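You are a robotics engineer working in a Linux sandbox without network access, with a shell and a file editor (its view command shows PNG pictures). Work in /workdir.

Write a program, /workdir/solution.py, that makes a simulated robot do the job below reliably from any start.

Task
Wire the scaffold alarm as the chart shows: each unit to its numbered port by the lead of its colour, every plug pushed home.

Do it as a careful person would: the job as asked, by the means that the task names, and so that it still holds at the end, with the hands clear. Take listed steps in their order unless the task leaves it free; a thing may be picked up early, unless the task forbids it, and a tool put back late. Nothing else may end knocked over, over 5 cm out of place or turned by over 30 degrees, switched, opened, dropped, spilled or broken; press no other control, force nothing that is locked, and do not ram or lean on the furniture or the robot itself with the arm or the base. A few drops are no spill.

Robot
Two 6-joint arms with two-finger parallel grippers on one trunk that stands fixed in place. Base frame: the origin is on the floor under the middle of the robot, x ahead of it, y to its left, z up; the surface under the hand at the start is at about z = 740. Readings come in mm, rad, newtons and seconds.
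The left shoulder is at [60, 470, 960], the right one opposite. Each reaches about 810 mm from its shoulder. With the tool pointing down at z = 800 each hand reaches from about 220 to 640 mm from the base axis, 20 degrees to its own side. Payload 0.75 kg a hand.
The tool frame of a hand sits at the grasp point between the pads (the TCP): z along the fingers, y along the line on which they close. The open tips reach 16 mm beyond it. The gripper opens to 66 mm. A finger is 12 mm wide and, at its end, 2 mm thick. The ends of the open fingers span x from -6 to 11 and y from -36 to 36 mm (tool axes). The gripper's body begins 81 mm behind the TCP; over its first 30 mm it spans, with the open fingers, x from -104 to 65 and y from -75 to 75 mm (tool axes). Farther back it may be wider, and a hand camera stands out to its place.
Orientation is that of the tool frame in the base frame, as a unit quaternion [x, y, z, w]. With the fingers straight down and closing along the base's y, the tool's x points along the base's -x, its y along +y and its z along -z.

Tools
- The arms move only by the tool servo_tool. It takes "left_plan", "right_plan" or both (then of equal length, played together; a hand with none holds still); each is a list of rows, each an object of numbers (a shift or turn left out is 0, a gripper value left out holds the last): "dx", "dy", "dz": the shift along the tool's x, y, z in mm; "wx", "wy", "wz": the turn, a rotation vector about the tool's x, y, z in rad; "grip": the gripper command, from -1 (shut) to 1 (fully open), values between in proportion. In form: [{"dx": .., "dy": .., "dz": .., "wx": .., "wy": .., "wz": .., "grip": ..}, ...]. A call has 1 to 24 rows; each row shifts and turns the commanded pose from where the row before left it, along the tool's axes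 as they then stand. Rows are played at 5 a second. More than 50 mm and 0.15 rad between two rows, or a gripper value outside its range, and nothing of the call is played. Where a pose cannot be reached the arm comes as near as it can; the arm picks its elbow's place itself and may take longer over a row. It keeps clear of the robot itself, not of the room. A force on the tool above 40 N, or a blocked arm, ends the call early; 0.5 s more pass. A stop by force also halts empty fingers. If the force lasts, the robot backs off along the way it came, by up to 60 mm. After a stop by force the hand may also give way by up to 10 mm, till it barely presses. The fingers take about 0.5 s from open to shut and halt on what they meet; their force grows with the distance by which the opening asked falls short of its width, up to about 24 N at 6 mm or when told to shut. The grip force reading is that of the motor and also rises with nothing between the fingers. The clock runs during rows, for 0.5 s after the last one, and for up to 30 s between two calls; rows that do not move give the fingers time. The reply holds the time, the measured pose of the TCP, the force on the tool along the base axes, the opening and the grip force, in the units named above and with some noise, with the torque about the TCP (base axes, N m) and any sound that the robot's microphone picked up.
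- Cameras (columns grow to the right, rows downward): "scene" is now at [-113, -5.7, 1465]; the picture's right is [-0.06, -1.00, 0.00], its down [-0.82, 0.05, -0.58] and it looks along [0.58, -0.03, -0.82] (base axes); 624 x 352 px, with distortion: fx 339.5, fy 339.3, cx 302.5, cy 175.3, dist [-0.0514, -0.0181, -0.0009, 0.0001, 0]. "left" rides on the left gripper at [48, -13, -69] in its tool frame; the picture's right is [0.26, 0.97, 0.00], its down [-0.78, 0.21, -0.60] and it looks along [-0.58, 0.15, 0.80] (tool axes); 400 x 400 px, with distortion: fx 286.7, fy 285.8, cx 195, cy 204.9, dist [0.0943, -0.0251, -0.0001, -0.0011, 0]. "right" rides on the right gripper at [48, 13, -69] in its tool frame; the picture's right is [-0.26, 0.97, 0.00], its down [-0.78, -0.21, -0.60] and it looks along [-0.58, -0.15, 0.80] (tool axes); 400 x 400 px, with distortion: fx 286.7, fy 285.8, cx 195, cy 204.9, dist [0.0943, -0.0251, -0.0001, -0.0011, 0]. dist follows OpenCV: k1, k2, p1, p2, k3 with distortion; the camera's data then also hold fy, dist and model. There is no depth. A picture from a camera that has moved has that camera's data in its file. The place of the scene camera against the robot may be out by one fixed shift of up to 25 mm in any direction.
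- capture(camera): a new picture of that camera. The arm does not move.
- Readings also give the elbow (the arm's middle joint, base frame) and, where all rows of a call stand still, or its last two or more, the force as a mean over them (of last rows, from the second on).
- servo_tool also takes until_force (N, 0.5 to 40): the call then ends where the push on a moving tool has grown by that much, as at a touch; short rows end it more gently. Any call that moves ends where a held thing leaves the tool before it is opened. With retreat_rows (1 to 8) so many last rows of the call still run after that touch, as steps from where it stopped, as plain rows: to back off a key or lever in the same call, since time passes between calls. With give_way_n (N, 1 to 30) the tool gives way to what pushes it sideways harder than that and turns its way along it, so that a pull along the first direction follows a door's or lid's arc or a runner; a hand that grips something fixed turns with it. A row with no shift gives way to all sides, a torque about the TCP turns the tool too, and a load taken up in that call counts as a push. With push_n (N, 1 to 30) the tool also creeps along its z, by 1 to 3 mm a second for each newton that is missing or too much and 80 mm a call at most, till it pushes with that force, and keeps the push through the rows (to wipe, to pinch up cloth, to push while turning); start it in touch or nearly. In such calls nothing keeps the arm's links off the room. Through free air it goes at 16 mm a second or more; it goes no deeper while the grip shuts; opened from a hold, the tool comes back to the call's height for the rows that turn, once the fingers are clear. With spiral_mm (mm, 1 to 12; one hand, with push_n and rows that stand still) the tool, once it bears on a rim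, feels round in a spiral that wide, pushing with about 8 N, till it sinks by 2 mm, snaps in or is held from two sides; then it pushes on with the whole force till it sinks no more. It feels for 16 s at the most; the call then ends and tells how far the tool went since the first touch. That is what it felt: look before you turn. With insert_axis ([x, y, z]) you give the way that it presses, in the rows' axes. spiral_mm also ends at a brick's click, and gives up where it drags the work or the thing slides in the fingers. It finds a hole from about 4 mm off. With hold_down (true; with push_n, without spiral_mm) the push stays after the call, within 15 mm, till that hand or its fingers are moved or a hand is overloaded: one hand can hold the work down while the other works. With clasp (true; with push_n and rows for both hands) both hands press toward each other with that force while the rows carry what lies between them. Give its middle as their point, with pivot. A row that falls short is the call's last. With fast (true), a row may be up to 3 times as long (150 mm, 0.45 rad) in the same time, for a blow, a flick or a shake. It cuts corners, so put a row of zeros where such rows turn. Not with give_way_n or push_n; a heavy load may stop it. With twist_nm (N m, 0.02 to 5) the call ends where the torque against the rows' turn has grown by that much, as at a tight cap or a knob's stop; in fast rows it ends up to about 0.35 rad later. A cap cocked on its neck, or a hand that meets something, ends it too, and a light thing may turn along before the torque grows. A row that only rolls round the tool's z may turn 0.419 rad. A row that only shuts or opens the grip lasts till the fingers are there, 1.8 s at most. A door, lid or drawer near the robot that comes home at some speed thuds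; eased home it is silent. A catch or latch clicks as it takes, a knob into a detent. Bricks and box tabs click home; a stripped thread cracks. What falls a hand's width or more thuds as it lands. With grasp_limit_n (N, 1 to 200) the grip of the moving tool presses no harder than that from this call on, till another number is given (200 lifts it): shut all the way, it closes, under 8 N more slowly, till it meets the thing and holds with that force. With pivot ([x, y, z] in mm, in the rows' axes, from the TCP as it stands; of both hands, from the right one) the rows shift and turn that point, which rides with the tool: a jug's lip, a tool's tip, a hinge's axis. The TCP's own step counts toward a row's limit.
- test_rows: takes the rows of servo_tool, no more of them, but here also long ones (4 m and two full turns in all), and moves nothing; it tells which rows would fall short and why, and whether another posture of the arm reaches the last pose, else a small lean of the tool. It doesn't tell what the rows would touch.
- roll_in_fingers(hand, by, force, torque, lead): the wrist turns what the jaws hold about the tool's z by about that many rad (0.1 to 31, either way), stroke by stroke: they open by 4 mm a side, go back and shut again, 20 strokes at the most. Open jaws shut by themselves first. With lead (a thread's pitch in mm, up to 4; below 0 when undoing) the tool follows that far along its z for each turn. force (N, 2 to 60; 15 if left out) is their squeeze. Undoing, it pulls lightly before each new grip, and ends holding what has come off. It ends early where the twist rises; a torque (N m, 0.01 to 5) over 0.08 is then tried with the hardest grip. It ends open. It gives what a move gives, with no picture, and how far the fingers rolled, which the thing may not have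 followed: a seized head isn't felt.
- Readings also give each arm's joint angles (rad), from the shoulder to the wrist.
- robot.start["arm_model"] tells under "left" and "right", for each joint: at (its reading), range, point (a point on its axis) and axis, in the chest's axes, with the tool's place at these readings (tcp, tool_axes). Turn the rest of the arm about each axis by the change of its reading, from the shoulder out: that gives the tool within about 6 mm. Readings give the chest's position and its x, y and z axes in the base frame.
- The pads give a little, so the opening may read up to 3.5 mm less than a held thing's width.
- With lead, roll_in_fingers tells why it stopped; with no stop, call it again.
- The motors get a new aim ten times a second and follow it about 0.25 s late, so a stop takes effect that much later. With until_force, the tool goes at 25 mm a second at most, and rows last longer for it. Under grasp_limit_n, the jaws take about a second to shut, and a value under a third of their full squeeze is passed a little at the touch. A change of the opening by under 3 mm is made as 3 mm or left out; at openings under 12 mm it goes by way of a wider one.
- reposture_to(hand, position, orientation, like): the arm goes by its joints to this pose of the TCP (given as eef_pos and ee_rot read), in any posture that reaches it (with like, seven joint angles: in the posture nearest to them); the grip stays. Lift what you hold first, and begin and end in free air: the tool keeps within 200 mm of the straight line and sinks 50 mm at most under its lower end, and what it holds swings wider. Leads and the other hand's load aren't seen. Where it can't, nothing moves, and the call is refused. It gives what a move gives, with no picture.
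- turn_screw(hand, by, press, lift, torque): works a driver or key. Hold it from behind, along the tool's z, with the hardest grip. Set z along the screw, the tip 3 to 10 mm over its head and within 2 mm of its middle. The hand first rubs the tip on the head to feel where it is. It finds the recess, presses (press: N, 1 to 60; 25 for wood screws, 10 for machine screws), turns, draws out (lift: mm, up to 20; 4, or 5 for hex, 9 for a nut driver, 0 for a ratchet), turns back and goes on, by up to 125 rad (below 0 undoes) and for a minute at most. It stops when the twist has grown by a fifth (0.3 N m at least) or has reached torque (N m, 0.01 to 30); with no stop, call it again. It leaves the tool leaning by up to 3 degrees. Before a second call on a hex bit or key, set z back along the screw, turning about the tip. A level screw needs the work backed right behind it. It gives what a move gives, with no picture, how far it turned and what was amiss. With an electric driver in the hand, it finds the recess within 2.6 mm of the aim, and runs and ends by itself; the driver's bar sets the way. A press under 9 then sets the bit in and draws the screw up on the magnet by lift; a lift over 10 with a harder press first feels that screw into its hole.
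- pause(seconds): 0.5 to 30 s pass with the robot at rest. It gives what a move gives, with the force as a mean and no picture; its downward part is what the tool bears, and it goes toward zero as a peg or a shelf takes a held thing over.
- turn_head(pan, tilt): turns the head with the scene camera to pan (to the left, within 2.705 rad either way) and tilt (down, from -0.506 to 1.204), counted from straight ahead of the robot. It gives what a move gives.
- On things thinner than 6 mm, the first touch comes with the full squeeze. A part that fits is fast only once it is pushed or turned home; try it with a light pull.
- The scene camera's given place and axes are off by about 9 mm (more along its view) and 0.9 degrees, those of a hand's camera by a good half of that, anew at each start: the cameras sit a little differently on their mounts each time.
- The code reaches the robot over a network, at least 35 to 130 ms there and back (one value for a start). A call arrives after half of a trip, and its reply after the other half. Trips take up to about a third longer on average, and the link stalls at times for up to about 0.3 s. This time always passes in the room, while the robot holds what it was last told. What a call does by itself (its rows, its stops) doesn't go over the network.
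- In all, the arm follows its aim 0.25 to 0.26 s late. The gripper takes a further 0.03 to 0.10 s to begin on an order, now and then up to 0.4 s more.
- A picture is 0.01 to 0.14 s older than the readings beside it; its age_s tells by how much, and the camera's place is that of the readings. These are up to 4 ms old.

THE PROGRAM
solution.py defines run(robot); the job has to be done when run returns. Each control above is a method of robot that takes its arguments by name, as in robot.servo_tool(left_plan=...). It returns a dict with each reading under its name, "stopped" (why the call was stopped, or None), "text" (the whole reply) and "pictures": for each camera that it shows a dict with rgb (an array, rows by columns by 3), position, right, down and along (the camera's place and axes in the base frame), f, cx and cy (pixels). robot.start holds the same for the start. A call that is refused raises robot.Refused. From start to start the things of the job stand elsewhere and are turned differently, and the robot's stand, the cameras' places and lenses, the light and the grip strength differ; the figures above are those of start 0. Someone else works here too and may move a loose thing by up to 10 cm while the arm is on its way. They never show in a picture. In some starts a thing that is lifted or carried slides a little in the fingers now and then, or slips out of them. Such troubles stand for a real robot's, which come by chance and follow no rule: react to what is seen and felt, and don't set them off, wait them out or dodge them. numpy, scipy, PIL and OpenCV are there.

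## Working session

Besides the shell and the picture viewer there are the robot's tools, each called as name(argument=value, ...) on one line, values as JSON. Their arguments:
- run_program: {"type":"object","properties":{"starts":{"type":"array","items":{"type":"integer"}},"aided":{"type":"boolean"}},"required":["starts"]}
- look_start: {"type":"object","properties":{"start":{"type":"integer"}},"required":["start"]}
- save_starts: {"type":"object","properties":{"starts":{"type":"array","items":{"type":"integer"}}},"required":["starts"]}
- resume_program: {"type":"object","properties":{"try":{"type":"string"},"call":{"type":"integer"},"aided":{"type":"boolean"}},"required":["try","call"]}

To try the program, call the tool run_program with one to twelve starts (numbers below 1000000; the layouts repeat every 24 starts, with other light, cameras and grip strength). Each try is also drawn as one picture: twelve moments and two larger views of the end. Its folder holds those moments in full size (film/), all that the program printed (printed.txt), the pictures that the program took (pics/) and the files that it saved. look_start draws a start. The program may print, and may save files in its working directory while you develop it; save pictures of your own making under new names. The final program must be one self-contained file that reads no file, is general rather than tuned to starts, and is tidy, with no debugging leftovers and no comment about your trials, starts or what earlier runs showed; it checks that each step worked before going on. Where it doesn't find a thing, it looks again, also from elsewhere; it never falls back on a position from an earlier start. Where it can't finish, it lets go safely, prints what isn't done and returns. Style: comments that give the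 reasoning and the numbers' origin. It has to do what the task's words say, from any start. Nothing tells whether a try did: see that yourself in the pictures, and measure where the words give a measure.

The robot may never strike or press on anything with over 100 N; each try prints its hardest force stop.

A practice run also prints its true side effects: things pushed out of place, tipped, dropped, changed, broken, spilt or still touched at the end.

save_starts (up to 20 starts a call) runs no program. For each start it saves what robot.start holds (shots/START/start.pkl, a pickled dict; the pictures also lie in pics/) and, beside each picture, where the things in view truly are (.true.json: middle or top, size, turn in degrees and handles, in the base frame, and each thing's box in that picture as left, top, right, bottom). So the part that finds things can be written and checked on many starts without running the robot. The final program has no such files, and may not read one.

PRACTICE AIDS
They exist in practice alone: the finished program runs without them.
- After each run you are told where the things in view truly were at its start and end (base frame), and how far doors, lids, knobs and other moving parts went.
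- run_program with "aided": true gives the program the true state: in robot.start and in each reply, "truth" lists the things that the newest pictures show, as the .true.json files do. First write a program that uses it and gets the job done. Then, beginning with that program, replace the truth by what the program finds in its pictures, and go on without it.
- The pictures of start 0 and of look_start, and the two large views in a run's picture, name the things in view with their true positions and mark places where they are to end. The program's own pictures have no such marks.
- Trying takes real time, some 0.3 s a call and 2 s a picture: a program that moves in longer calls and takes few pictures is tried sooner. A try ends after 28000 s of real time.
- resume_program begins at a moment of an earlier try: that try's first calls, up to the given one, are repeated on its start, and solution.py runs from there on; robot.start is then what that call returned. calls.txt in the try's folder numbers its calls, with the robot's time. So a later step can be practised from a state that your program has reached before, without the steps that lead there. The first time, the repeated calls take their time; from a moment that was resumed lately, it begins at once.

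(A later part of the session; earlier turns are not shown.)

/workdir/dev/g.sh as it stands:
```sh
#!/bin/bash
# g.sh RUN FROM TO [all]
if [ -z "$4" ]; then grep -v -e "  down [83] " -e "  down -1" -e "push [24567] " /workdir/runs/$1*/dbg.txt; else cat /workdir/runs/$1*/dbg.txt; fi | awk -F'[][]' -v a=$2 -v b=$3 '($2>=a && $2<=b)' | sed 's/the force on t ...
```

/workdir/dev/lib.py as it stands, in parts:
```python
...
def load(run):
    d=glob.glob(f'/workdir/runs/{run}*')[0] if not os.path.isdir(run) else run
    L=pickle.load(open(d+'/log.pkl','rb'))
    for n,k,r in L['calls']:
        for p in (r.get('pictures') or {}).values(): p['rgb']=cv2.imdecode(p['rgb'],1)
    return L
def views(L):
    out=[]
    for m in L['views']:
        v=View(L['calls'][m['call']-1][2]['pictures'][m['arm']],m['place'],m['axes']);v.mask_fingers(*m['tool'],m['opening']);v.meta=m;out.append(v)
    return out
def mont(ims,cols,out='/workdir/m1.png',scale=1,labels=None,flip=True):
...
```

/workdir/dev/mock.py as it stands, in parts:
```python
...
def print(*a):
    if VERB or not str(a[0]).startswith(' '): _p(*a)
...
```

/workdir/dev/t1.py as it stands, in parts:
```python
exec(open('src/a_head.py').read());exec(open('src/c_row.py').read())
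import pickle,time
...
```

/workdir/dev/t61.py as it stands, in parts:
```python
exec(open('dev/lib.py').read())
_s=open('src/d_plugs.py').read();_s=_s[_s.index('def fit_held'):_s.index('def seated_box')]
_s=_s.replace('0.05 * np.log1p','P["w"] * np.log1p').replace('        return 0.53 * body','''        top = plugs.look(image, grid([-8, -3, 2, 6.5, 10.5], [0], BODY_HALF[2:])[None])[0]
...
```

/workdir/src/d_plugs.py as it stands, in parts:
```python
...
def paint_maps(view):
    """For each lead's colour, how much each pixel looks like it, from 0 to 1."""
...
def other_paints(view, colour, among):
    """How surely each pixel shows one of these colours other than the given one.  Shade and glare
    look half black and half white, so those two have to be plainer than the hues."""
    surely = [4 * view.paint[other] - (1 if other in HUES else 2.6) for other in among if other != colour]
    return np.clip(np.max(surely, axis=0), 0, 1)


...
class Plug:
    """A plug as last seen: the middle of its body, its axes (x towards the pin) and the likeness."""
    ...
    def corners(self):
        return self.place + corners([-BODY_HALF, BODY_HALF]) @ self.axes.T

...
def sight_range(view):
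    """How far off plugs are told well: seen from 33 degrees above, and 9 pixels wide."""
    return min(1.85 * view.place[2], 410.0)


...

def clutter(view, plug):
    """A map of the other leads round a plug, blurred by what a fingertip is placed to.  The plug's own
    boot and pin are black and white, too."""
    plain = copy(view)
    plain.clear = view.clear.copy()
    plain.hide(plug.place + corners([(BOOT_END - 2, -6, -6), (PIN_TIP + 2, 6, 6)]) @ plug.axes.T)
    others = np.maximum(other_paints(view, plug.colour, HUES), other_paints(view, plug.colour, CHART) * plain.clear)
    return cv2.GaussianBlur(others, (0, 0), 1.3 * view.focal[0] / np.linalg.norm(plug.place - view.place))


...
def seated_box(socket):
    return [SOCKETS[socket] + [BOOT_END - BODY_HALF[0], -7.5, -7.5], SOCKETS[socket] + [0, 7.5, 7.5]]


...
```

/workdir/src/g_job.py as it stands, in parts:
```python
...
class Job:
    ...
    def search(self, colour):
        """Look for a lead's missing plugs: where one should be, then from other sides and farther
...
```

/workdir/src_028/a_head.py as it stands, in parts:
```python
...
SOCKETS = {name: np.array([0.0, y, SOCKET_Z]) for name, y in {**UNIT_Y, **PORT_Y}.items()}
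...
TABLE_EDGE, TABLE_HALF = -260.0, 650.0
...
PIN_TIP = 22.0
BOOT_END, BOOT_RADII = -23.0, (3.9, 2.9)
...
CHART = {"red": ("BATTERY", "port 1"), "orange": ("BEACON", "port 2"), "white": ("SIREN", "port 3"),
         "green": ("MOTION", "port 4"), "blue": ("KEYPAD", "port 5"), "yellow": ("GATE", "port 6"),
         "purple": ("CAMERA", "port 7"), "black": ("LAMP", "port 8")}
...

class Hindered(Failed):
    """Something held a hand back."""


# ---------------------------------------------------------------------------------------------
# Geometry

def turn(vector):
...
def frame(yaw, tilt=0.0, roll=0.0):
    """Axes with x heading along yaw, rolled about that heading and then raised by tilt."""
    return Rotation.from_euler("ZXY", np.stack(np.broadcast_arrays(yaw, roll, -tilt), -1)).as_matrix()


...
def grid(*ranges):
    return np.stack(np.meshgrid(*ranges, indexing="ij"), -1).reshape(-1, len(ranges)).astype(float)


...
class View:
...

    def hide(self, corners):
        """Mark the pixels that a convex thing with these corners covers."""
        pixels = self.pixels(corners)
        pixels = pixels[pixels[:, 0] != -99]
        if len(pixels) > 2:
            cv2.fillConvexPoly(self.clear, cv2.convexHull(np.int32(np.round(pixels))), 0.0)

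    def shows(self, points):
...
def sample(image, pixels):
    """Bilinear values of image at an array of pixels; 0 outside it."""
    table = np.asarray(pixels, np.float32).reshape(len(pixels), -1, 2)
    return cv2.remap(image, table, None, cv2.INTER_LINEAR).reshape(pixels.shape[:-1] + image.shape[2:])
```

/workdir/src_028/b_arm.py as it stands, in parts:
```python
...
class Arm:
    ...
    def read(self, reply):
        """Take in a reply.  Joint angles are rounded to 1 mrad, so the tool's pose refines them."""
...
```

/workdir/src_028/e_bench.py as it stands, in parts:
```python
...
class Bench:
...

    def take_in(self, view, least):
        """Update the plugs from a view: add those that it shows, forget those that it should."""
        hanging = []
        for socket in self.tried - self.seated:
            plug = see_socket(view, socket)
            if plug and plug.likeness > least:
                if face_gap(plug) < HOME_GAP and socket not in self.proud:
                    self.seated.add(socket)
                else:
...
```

View /workdir/m1.png

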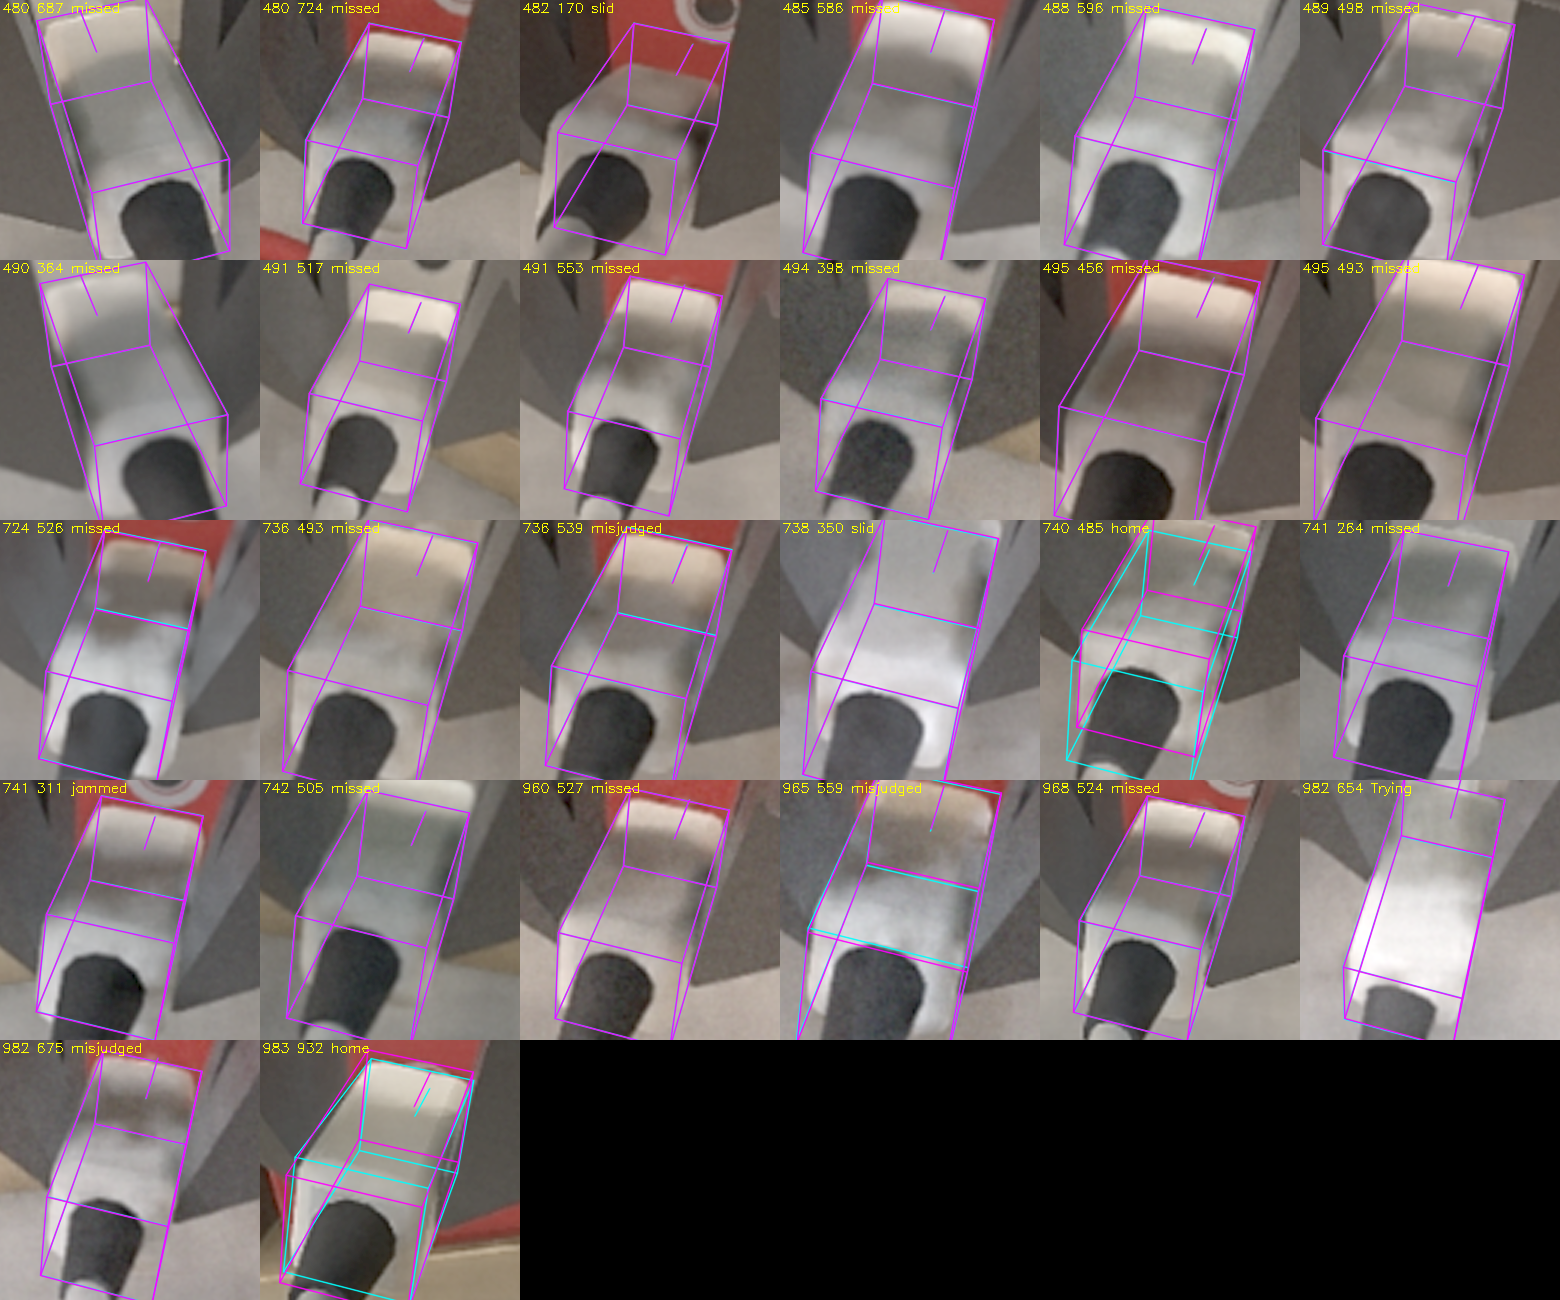

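```bash
cd /workdir; cat > dev/t70.py <<'E'
import re,glob,ast,numpy as np
for d in sorted(glob.glob('runs/02[1468]_*')):
    T=open(d+'/dbg.txt').read().split('\n')
    sw=ast.literal_eval([l for l in T if 'swept' in l][0].split('swept ')[1])
    puts=[]
    for i,l in enumerate(T):
        if 'put down' in l:
            c=int(l[1:l.index(']')]);col=[x for x in T[:i] if 'PLUG' in x][-1].split()[2]
            p=np.array(re.search(r'put down \[(.*?)\]',l)[1].split(),float)
            nx=[x for x in T[i:] if 'PLUG '+col in x and np.linalg.norm(np.array(re.search(r' \[(.*?)\]',x)[1].split(),float)[:2]-p[:2])<25]
            yaw=re.search(r'\] (-?\d+) [\d.]+ (left|right)',nx[0])[1] if nx else '?'
            puts.append(f"{c}:{col[:3]}({p[0]:.0f},{p[1]:.0f},{yaw})")
    ex={}
    for col in ('white','yellow','blue','green'):
        xs=[float(re.search(r' \[ *(-?[\d.]+)',x)[1]) for x in T if 'PLUG '+col in x]
        x0=min([p[0][0] for p in sw[col]] or [0])
        if xs and min(xs)<-215: ex[col]=(x0,min(xs))
    if puts or ex: print(d[-3:],' '.join(puts),ex)
E
python3 dev/t70.py
```

```text
241 308:gre(-163,-22,54) {'white': (-237.0, -237.0)}
243 338:blu(-85,-54,-88) 521:whi(-167,12,?) {}
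244 246:bla(-170,-160,44) 262:bla(-170,-163,34) 536:whi(-170,53,-87) {'white': (-229.0, -218.0)}
247 60:ora(-163,338,115) {}
258  {'blue': (-228.0, -228.0)}
259 160:ora(-122,340,63) 373:gre(-163,-61,56) 397:gre(-163,-22,?) {}
262  {'white': (-220.0, -220.0)}
263  {'yellow': (-226.0, -225.0)}
480 62:red(-165,391,108) 272:bla(-86,-378,38) {'yellow': (-223.0, -223.0)}
482 196:whi(-158,243,43) 387:bla(-118,-316,-30) 639:yel(-127,-15,?) {}
485 417:bla(-87,-342,?) {'white': (-236.0, -236.0)}
486 258:bla(-165,-128,?) 445:bla(-163,-381,-80) 513:bla(-165,-161,?) 547:bla(-166,-165,?) {'white': (-228.0, -219.0)}
488  {'white': (-229.0, -229.0), 'yellow': (-215.0, -219.0)}
489  {'white': (-233.0, -233.0)}
490 62:gre(-84,-103,95) 196:gre(-167,98,?) 276:bla(-163,-349,?) 815:gre(-168,-113,?) {}
491 393:bla(-86,-384,-51) {'yellow': (-233.0, -234.0)}
492 226:bla(-160,-350,-47) 253:bla(-155,-359,-43) 356:red(-166,342,65) {'yellow': (-232.0, -220.0)}
494  {'green': (-175.0, -232.0)}
495  {'white': (-231.0, -236.0), 'blue': (-221.0, -221.0)}
721  {'white': (-216.0, -237.0)}
727 61:ora(-164,339,113) {}
736 71:gre(-84,-140,97) 273:gre(-156,-193,-56) 308:gre(-152,-197,?) {}
737  {'white': (-233.0, -235.0)}
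738 439:blu(-165,17,-90) {'blue': (-226.0, -226.0)}
739 332:gre(-162,-61,61) 388:gre(-81,-227,?) {}
740 289:gre(-163,-102,?) {'white': (-224.0, -222.0), 'yellow': (-230.0, -228.0)}
741 368:bla(-125,-127,26) 509:bla(-112,-121,26) {}
742 371:blu(-79,21,-14) {'white': (-221.0, -221.0)}
743 316:gre(-131,-149,-31) {'yellow': (-222.0, -223.0)}
960 290:red(-85,385,100) 311:blu(-119,98,?) {'yellow': (-202.0, -224.0)}
961 288:gre(-164,-21,54) {'white': (-235.0, -222.0)}
962 373:bla(-84,-352,?) {}
965 399:bla(-149,-365,-61) {'white': (-237.0, -236.0)}
968 329:gre(-76,-38,24) {'white': (-229.0, -229.0)}
970 363:bla(-162,-374,7) {}
973 283:blu(-76,28,-9) {}
978 294:bla(-163,-361,-79) {'blue': (-227.0, -230.0)}
979 349:gre(-160,-63,44) {}
982 656:whi(-131,-25,?) {'white': (-220.0, -216.0)}
983 306:gre(-165,-59,?) 392:blu(-78,35,?) {}
```

```bash
cd /workdir; cat > dev/t71.py <<'E'
# raw views run:call ...
exec(open('dev/lib.py').read())
ims=[];lab=[];C={}
for a in sys.argv[1:]:
    r,c,*e=a.split(':');c=int(c);e=int(e[0]) if e else c
    if r not in C: C[r]=load(r)
    L=C[r]
    for m in L['views']:
        if c<=m['call']<=e: ims.append(255*(L['calls'][m['call']-1][2]['pictures'][m['arm']]['rgb']/255.)**0.75);lab.append(f"{r[-3:]} {m['call']}")
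mont(ims[:12],4,labels=lab,scale=0.95)
E
python3 dev/t71.py 028_start973:269:300 028_start983:377:402 028_start968:305:335 026_start742:355:369; for r in 028_start973:269:290 028_start983:377:393 028_start968:305:330 026_start742:352:372; do IFS=: read a b c <<< $r; dev/g.sh $a $b $c all | cut -c1-140 | grep -v -E "above|down -|down [0-9]" ; echo; done
```

```text
[269] PLUG blue port 5 [-162.   97.    7.] -90 0.87 left cost 1.62 ytr [-90.  32.  -8.] 
[271]    seen [-163.1   96.1    7. ] -88 0.89 [-0.03  0.    1.  ]
[272]    landing -3.0 21.0
[279]    width 11.9 F [-0.  1. -0.]
[281] Trying again: stopped in row 5 (left hand): 40N
[283]    put down [-76.  28.   7.]
[287] Another view is needed: the left hand did not get where it was sent

[377] PLUG blue port 5 [-184.  117.    7.] -105 0.9 left cost 0.42 ytr [-105.   24.   -8.] 
[380]    seen [-184.6  119.4    7. ] -105 0.88 [-0.01 -0.1   0.99]
[381]    landing -3.0 21.0
[388]    width 12.0 F [ 2. -1.  0.]
[390] Trying again: stopped in row 8 (left hand): 40N
[392]    put down [-78.  35.   7.]

[305] PLUG green port 4 [-143. -124.    7.] 93 0.82 right cost 1.16 ytr [93. 32.  0.] 
[309]    seen [-144.  -129.8   10.1] 89 0.77 [-0.34 -0.06  0.94]
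[310]    landing -15.0 17.0
[318]    slid in [1.4 1.1 5.3] [-8. -6.  3.]
[323]    width 11.9 F [-5. -2.  9.]
[324]    drawn back 11.9
[327] Trying again: stopped in row 4 (right hand): 40N
[329]    put down [-76. -38.  12.]

[352] PLUG blue port 5 [-177.  108.    6.] -98 0.85 left cost 0.57 ytr [-98.  24.  -8.] 
[354]    seen [-175.5  110.4    7. ] -97 0.87 [-0.03  0.01  1.  ]
[355]    landing -3.0 21.0
[365]    width 11.9 F [ 3. 11.  9.]
[368]    held 12.5 pin [-3.4  1.2 -1.7] pitch -2 0.55 grip [-0.4 -1.2  5.1]
[369] Trying again: stopped in row 6 (left hand): 40N
[371]    put down [-79.  21.   5.]
```

View /workdir/m1.png

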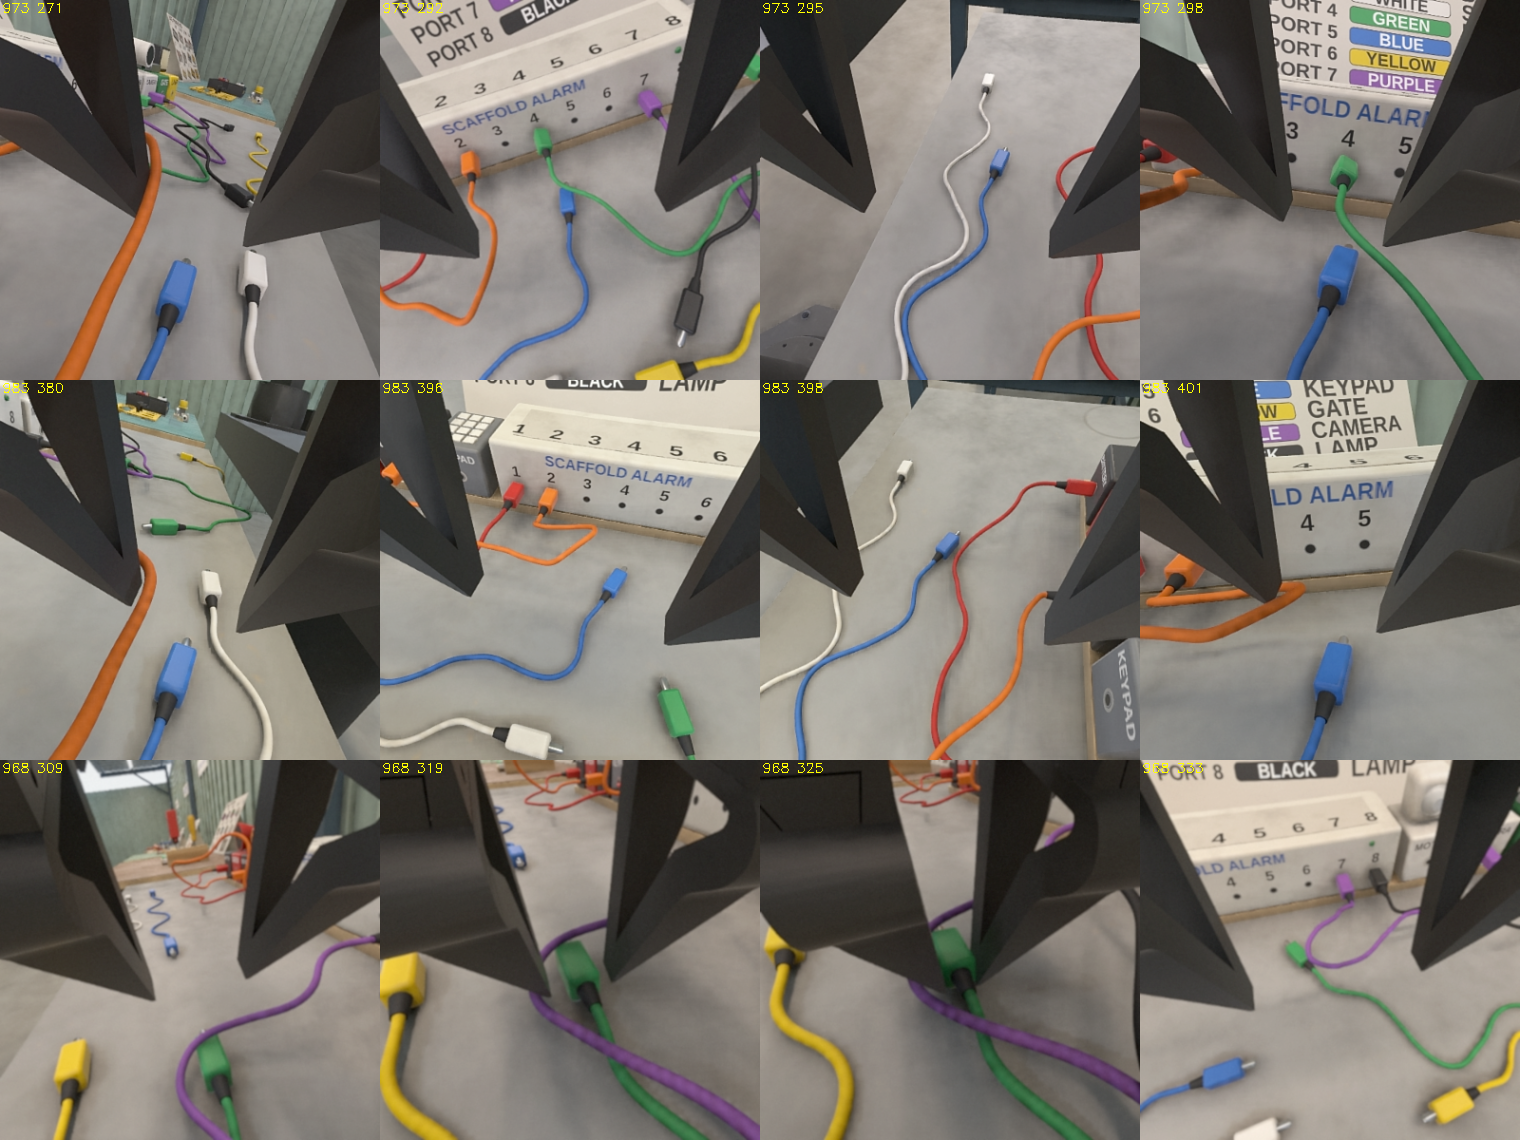

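```bash
cd /workdir; grep -h dragged runs/025*/dbg.txt
python3 - <<'E'
p='src/a_head.py'; s=open(p).read()
s=s.replace('''class Hindered(Failed):
    """Something held a hand back."""
''','''class Hindered(Failed):
    """Something held a hand back."""


class OutOfReach(Failed):
    """A plug lies where it can't be seen or taken."""
''')
open(p,'w').write(s)

p='src/d_plugs.py'; s=open(p).read()
s=s.replace('''def clutter(view, plug):''','''def find_cord(view, colour):
    """Pieces of a lead's cord on the table, 12 mm apart, that have room for a finger on each side.  They
    are given as plugs: lines of its colour, 24 mm long, with nothing from 6 to 12 mm beside them."""
    xs, ys = np.arange(TABLE_EDGE - 10, -8, 1.5), view.place[1] + np.arange(-330, 330, 1.5)
    points = grid(xs, ys, [2]).reshape(len(xs), -1, 3)
    pixels = view.pixels(points)
    own = sample(view.paint[colour] * view.clear, pixels) * (np.linalg.norm(points - view.place, axis=-1) < sight_range(view))
    taken = np.maximum(own, 1 - sample((1 - other_paints(view, colour, CHART)) * view.clear, pixels))
    yaws, ridges = np.arange(0, np.pi, np.pi / 12), []
    for yaw in yaws:
        along, across, _ = np.abs(grid(*[np.arange(-15, 16, 1.5)] * 2, [0]) @ frame(yaw)).T.reshape(3, 21, 21)
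        line, flanks = (along < 12) & (across < 1.5), (along < 8) & (np.abs(across - 9) < 3)
        ridges.append(cv2.filter2D(own, -1, line / line.sum()) - 2 * cv2.filter2D(taken, -1, flanks / flanks.sum()))
    best, pieces = np.max(ridges, axis=0), []
    while best.max() > 0.45:
        i, j = np.unravel_index(best.argmax(), best.shape)
        pieces.append(Plug(colour, points[i, j], frame(yaws[np.argmax([ridge[i, j] for ridge in ridges])]), best[i, j]))
        best[np.linalg.norm(points - points[i, j], axis=-1) < 12] = 0
    return pieces


def clutter(view, plug):''')
open(p,'w').write(s)

p='src/e_bench.py'; s=open(p).read()
s=s.replace('''        plain = copy(view)
        plain.clear = view.clear.copy()
        for socket in self.seated:
            plain.hide(corners(seated_box(socket)))
        for plug in hanging:''','''        plain = self.plain(view)
        for plug in hanging:''')
s=s.replace('''    def take_in(self, view, least):''','''    def plain(self, view):
        """The view without the seated plugs."""
        return view.without(corners(seated_box(socket)) for socket in self.seated)

    def take_in(self, view, least):''')
s=s.replace('''        plain = self.plain(view)
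        for plug in hanging:
            plain.hide(plug.corners())
''','''        plain = self.plain(view).without(plug.corners() for plug in hanging)
''')
open(p,'w').write(s)

p='src/a_head.py'; s=open(p).read()
s=s.replace('''    def hide(self, corners):
        """Mark the pixels that a convex thing with these corners covers."""
        pixels = self.pixels(corners)
        pixels = pixels[pixels[:, 0] != -99]
        if len(pixels) > 2:
            cv2.fillConvexPoly(self.clear, cv2.convexHull(np.int32(np.round(pixels))), 0.0)
''','''    def without(self, things):
        """This view with the pixels marked that convex things, given by their corners, cover."""
        view = copy(self)
        view.clear = self.clear.copy()
        for pixels in map(self.pixels, things):
            pixels = pixels[pixels[:, 0] != -99]
            if len(pixels) > 2:
                cv2.fillConvexPoly(view.clear, cv2.convexHull(np.int32(np.round(pixels))), 0.0)
        return view
''')
open(p,'w').write(s)
p='src/d_plugs.py'; s=open(p).read()
s=s.replace('''    plain = copy(view)
    plain.clear = view.clear.copy()
    plain.hide(plug.place + corners([(BOOT_END - 2, -6, -6), (PIN_TIP + 2, 6, 6)]) @ plug.axes.T)
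''','''    plain = view.without([plug.place + corners([(BOOT_END - 2, -6, -6), (PIN_TIP + 2, 6, 6)]) @ plug.axes.T])
''')
open(p,'w').write(s)
E
grep -n "hide(" src/*.py
cat > dev/t72.py <<'E'
# cord pieces overlay: t72.py run:colour:call ...
exec(open('dev/lib.py').read())
ims=[];lab=[];C={}
for a in sys.argv[1:]:
    r,col,c=a.split(':');c=int(c)
    if r not in C: C[r]=views(load(r))
    v=[v for v in C[r] if v.meta['call']>=c][0];v.paint=paint_maps(v)
    t=time.time();P=find_cord(v.without(corners(seated_box(s)) for s in SOCKETS),col)
    im=(255*(np.clip(v.rgb,0,255)/255.)**0.8).astype(np.uint8)
    for p in P:
        q=v.pixels(p.place+np.outer([-4,4],p.axes[:,1]));cv2.line(im,tuple(q[0].astype(int).tolist()),tuple(q[1].astype(int).tolist()),(0,255,255),1)
    ims.append(im);lab.append(f"{r[-3:]} {v.meta['call']} {col} {len(P)}");print(lab[-1],round(time.time()-t,2),'min x',min([p.place[0] for p in P],default=0))
mont(ims,4,labels=lab)
E
python3 dev/t72.py 028_start982:black:{293,295,297,321} 028_start983:yellow:{570,580,590} 028_start983:white:{396,398} 028_start973:{black,green,purple}:292
```

```text
[11]    dragged 5.5 [-70.   0.   4.]
982 293 black 10 0.12 min x -102.0
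982 295 black 7 0.11 min x -84.0
982 297 black 13 0.12 min x -141.0
982 321 black 8 0.12 min x -139.5
983 571 yellow 11 0.11 min x -261.0
983 581 yellow 18 0.14 min x -231.0
983 590 yellow 11 0.12 min x -172.5
983 396 white 2 0.09 min x -205.5
983 398 white 1 0.09 min x -214.5
973 292 black 6 0.11 min x -183.0
973 292 green 12 0.13 min x -144.0
973 292 purple 0 0.1 min x 0
```

View /workdir/m1.png

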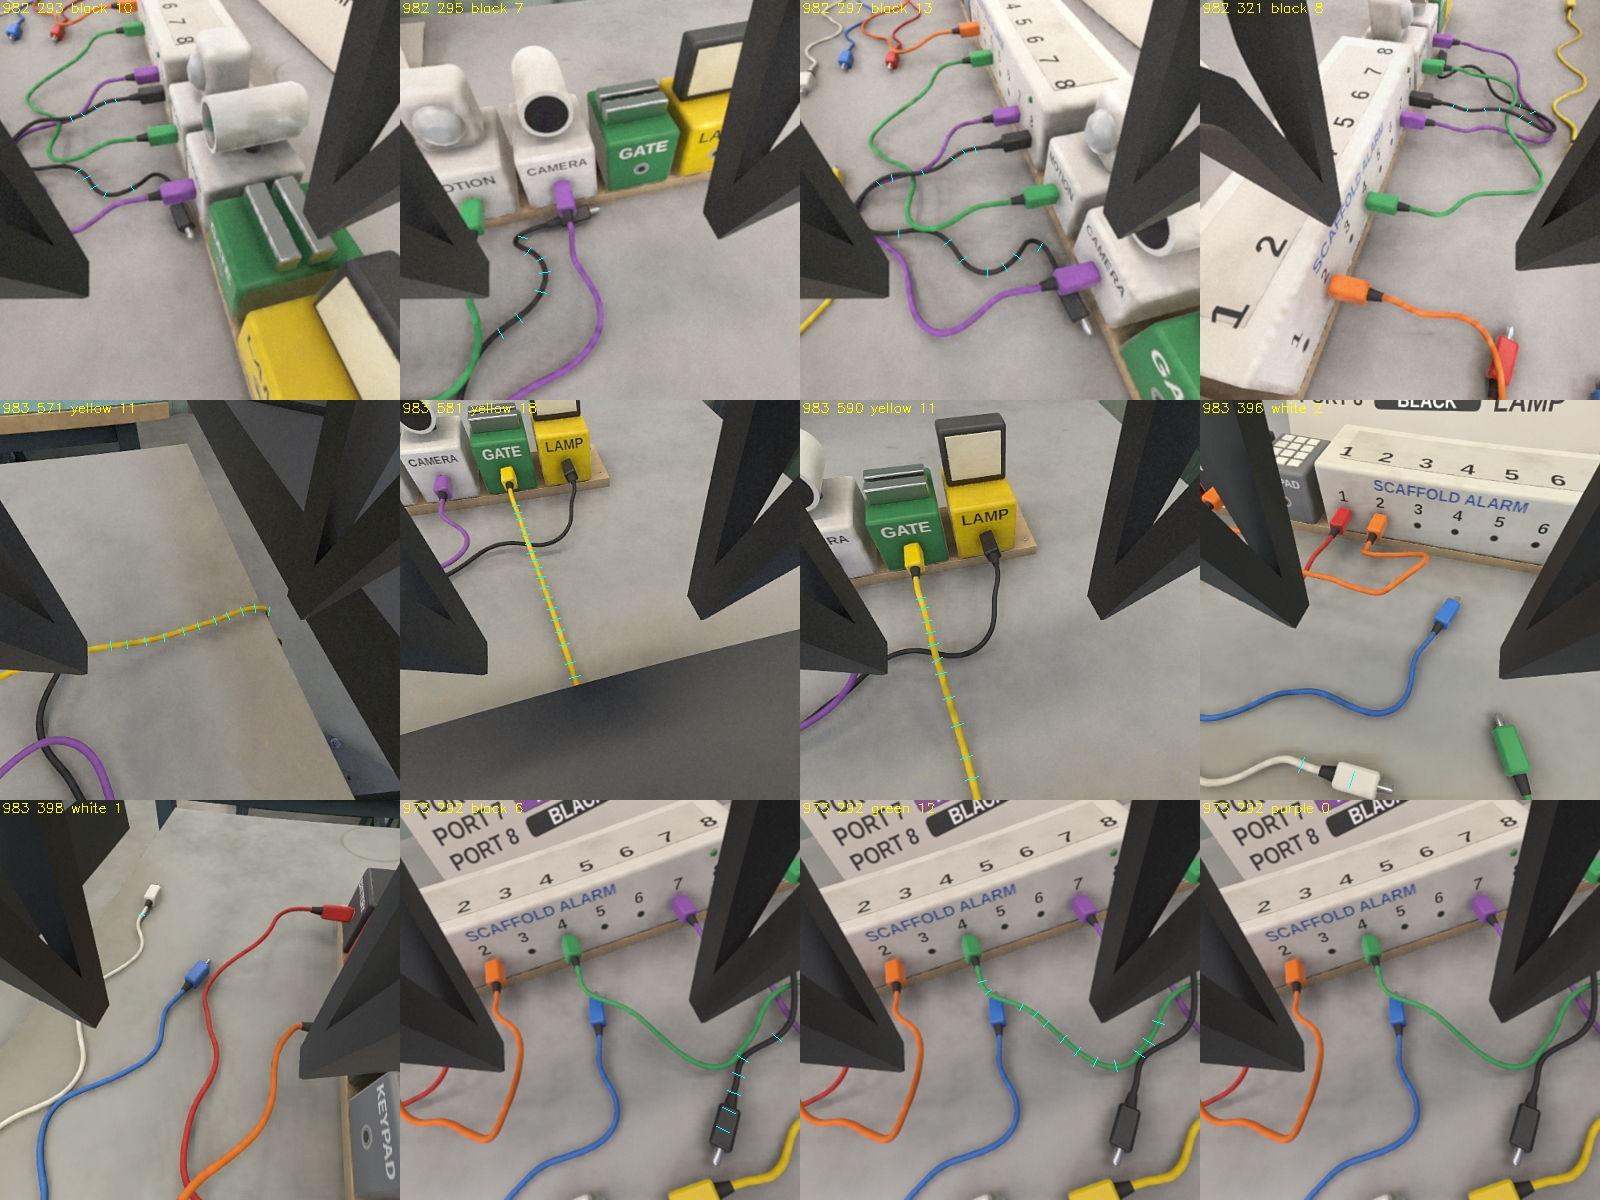

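```bash
cd /workdir && wc -l src/*.py && cat src/a_head.py
```

```text
   200 src/a_head.py
   304 src/b_arm.py
   201 src/c_row.py
   353 src/d_plugs.py
   155 src/e_bench.py
   203 src/f_plan.py
   645 src/g_job.py
  2061 total
"""Wire the scaffold alarm: each unit to its numbered port by the lead of its colour.

The head camera finds the row of units.  Each arm then calibrates its joint readings and its
camera on the row's sockets, and the hand cameras map the loose plugs.  Plug by plug, a hand
takes the body between its fingertips, measures how it sits there, leads the pin into the socket
and pushes it home along its axis.  At the end all sixteen sockets are looked at once more.

Lengths are in mm and angles in rad.  Unless said otherwise, places are in the site frame: its
origin is on the table under the middle of the hub's face, x points into that face, y to the left
and z up.
"""
from collections import Counter, namedtuple
from copy import copy
from itertools import product

import cv2
import numpy as np
from scipy.spatial.transform import Rotation

# ---------------------------------------------------------------------------------------------
# The equipment.  Its dimensions were measured by triangulation in hand-camera pictures.

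SOCKET_Z = 36.0
UNIT_Y = {"BATTERY": 385.0, "SIREN": 320.0, "BEACON": 255.0, "KEYPAD": 190.0,
          "MOTION": -190.0, "CAMERA": -255.0, "GATE": -320.0, "LAMP": -385.0}
PORT_Y = {f"port {n}": 162.0 - 36.0 * n for n in range(1, 9)}
SOCKETS = {name: np.array([0.0, y, SOCKET_Z]) for name, y in {**UNIT_Y, **PORT_Y}.items()}
UNIT_PAINT = {"BATTERY": (45, 42, 45), "SIREN": (180, 30, 30), "BEACON": (50, 48, 52),
              "KEYPAD": (90, 90, 100), "MOTION": (205, 200, 195), "CAMERA": (205, 200, 195),
              "GATE": (25, 115, 55), "LAMP": (210, 170, 20)}
# What stands on each unit's box: the x of its front, its half width and the z of its top.
UNIT_TOP = {"BATTERY": (8, 27, 80), "SIREN": (-2, 25, 118), "BEACON": (6, 22, 114), "KEYPAD": (0, 27, 73),
            "MOTION": (4, 22, 108), "CAMERA": (-5, 16, 112), "GATE": (8, 27, 86), "LAMP": (8, 27, 114)}
BOARD_TOP, UNIT_BOX_TOP, HUB_TOP = 14.0, 68.0, 80.0
UNIT_HALF, HUB_HALF, BOARD_HALF = 27.0, 150.0, 432.0
TABLE_EDGE, TABLE_HALF = -260.0, 650.0

# A plug, along its own x from the middle of its square body.
BODY_HALF = np.array([13.0, 6.2, 6.2])
PIN_TIP = 22.0
BOOT_END, BOOT_RADII = -23.0, (3.9, 2.9)
PIN_LENGTH = PIN_TIP - BODY_HALF[0]
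# From plug to plug of a lead laid out, and how far apart its cord lets them be without pulling.
LEAD_LENGTH, TETHER = 360.0, 300.0
CORD_LENGTH = LEAD_LENGTH + 2 * BOOT_END

CHART = {"red": ("BATTERY", "port 1"), "orange": ("BEACON", "port 2"), "white": ("SIREN", "port 3"),
         "green": ("MOTION", "port 4"), "blue": ("KEYPAD", "port 5"), "yellow": ("GATE", "port 6"),
         "purple": ("CAMERA", "port 7"), "black": ("LAMP", "port 8")}

X, Y, Z = np.eye(3)
RNG = np.random.default_rng(0)


class Failed(Exception):
    """A step did not work; the message says which."""


class Hindered(Failed):
    """Something held a hand back."""


class OutOfReach(Failed):
    """A plug lies where it can't be seen or taken."""


# ---------------------------------------------------------------------------------------------
# Geometry

def turn(vector):
    return cv2.Rodrigues(np.asarray(vector, float))[0]


def turn_of(matrix):
    return Rotation.from_matrix(matrix).as_rotvec()


def wrap(angle):
    return (angle + np.pi) % (2 * np.pi) - np.pi


def frame(yaw, tilt=0.0, roll=0.0):
    """Axes with x heading along yaw, rolled about that heading and then raised by tilt."""
    return Rotation.from_euler("ZXY", np.stack(np.broadcast_arrays(yaw, roll, -tilt), -1)).as_matrix()


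FINGERS_DOWN = np.diag([-1.0, 1.0, -1.0])


def hand_axes(yaw, tilt, roll=0.0):
    """Tool axes with the camera looking along yaw and the fingers pointing down and, by tilt, ahead."""
    return frame(yaw, tilt, roll) @ FINGERS_DOWN


def hand_angles(axes):
    yaw, roll, pitch = Rotation.from_matrix(axes @ FINGERS_DOWN).as_euler("ZXY")
    return np.array([yaw, -pitch, roll])


def grid(*ranges):
    return np.stack(np.meshgrid(*ranges, indexing="ij"), -1).reshape(-1, len(ranges)).astype(float)


def corners(box):
    """The corners of a box that is given by its lowest and its highest one."""
    return np.where(grid([0, 1], [0, 1], [0, 1]) > 0, box[1], box[0])


def climb(score, start, spread, rounds=6, count=300):
    """Maximise score by the cross-entropy method: sample, keep the best tenth, narrow down."""
    best, cover = np.array(start, float), np.diag(np.square(spread, dtype=float))
    middle, top = best, -np.inf
    for _ in range(rounds):
        tries = middle + RNG.standard_normal((count, len(best))) @ np.linalg.cholesky(cover).T
        tries[0], tries[1] = best, middle
        values = score(tries)
        order = np.argsort(-values)
        best, top, elite = tries[order[0]], values[order[0]], tries[order[:count // 10]]
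        middle, cover = elite.mean(0), 0.85 * np.cov(elite.T) + 0.15 * cover
    return best, top


# ---------------------------------------------------------------------------------------------
# Pictures

def finger_planes(opening, side, margin):
    """Half-spaces (n, d), n.p <= d in tool axes, that enclose one finger: a wedge 10 mm wide and
    1.5 mm thick at its tip, 16.5 mm beyond the TCP, that grows towards the gripper's body."""
    planes = [((0, 0, 1), 16.5), ((0, 0, -1), 75.0),
              ((0, -side, 0), -opening / 2), ((0, side, 0.38), opening / 2 + 7.8),
              ((-1, 0, 0.39), 8.5), ((1, 0, 0.33), 13.5)]
    return [(np.array(n, float), d + margin) for n, d in planes]


class View:
    """A picture with its camera's lens and its place and axes."""

    def __init__(self, picture, place=None, axes=None):
        self.rgb = np.asarray(picture["rgb"], np.float32)
        self.focal = np.array([picture["f"], picture.get("fy", picture["f"])])
        self.centre = np.array([picture["cx"], picture["cy"]])
        self.lens = np.array(picture.get("dist", np.zeros(5)), float)
        self.size = np.array(self.rgb.shape[1::-1])
        self.place = np.array(picture["position"], float) if place is None else place
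        self.axes = np.column_stack([picture[k] for k in ("right", "down", "along")]) if axes is None else axes
        self.clear = np.ones(self.rgb.shape[:2], np.float32)

    def pixels(self, points):
        """Where points show.  Those behind or far beside the lens are put outside the picture."""
        local = ((points - self.place) @ self.axes).astype(np.float32)
        depth = np.maximum(local[..., 2], 1.0)
        a, b = local[..., 0] / depth, local[..., 1] / depth
        r2 = np.minimum(a * a + b * b, 2.0)
        k1, k2, p1, p2, k3 = self.lens.tolist()
        radial = 1 + r2 * (k1 + r2 * (k2 + r2 * k3))
        u = (a * radial + 2 * p1 * a * b + p2 * (r2 + 2 * a * a)) * float(self.focal[0]) + float(self.centre[0])
        v = (b * radial + 2 * p2 * a * b + p1 * (r2 + 2 * b * b)) * float(self.focal[1]) + float(self.centre[1])
        return np.where(((r2 < 1.8) & (depth > 1.0))[..., None], np.stack([u, v], -1), np.float32(-99))

    def rays(self, pixels):
        lens = np.array([[self.focal[0], 0, self.centre[0]], [0, self.focal[1], self.centre[1]], [0, 0, 1]])
        flat = cv2.undistortPoints(np.asarray(pixels, float).reshape(-1, 1, 2), lens, self.lens).reshape(-1, 2)
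        return np.column_stack([flat, np.ones(len(flat))]) @ self.axes.T

    def mask_fingers(self, tool_place, tool_axes, opening, margin=1.5):
        """Mark the pixels whose rays meet a finger (every other pixel is fine enough)."""
        columns, rows = np.arange(0, self.size[0], 2) + 0.5, np.arange(0, self.size[1], 2) + 0.5
        rays = self.rays(grid(rows, columns)[:, ::-1]) @ tool_axes
        eye = (self.place - tool_place) @ tool_axes
        hidden = np.zeros(len(rays), bool)
        for side in (-1, 1):
            enter, leave = np.zeros(len(rays)), np.full(len(rays), 1e4)
            for normal, limit in finger_planes(opening, side, margin):
                rate = rays @ normal
                reach = (limit - eye @ normal) / np.where(np.abs(rate) < 1e-9, 1e-9, rate)
                enter = np.where(rate < 0, np.maximum(enter, reach), enter)
                leave = np.where(rate >= 0, np.minimum(leave, reach), leave)
            hidden |= enter < leave
        self.clear = cv2.resize(np.float32(~hidden).reshape(len(rows), -1), tuple(self.size.tolist()))

    def without(self, things):
        """This view with the pixels marked that convex things, given by their corners, cover."""
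        view = copy(self)
        view.clear = self.clear.copy()
        for pixels in map(self.pixels, things):
            pixels = pixels[pixels[:, 0] != -99]
            if len(pixels) > 2:
                cv2.fillConvexPoly(view.clear, cv2.convexHull(np.int32(np.round(pixels))), 0.0)
        return view

    def shows(self, points):
        """The share of these points that is in the picture and not marked as hidden."""
        return sample(self.clear, self.pixels(points)).mean()


def sample(image, pixels):
    """Bilinear values of image at an array of pixels; 0 outside it."""
    table = np.asarray(pixels, np.float32).reshape(len(pixels), -1, 2)
    return cv2.remap(image, table, None, cv2.INTER_LINEAR).reshape(pixels.shape[:-1] + image.shape[2:])
```

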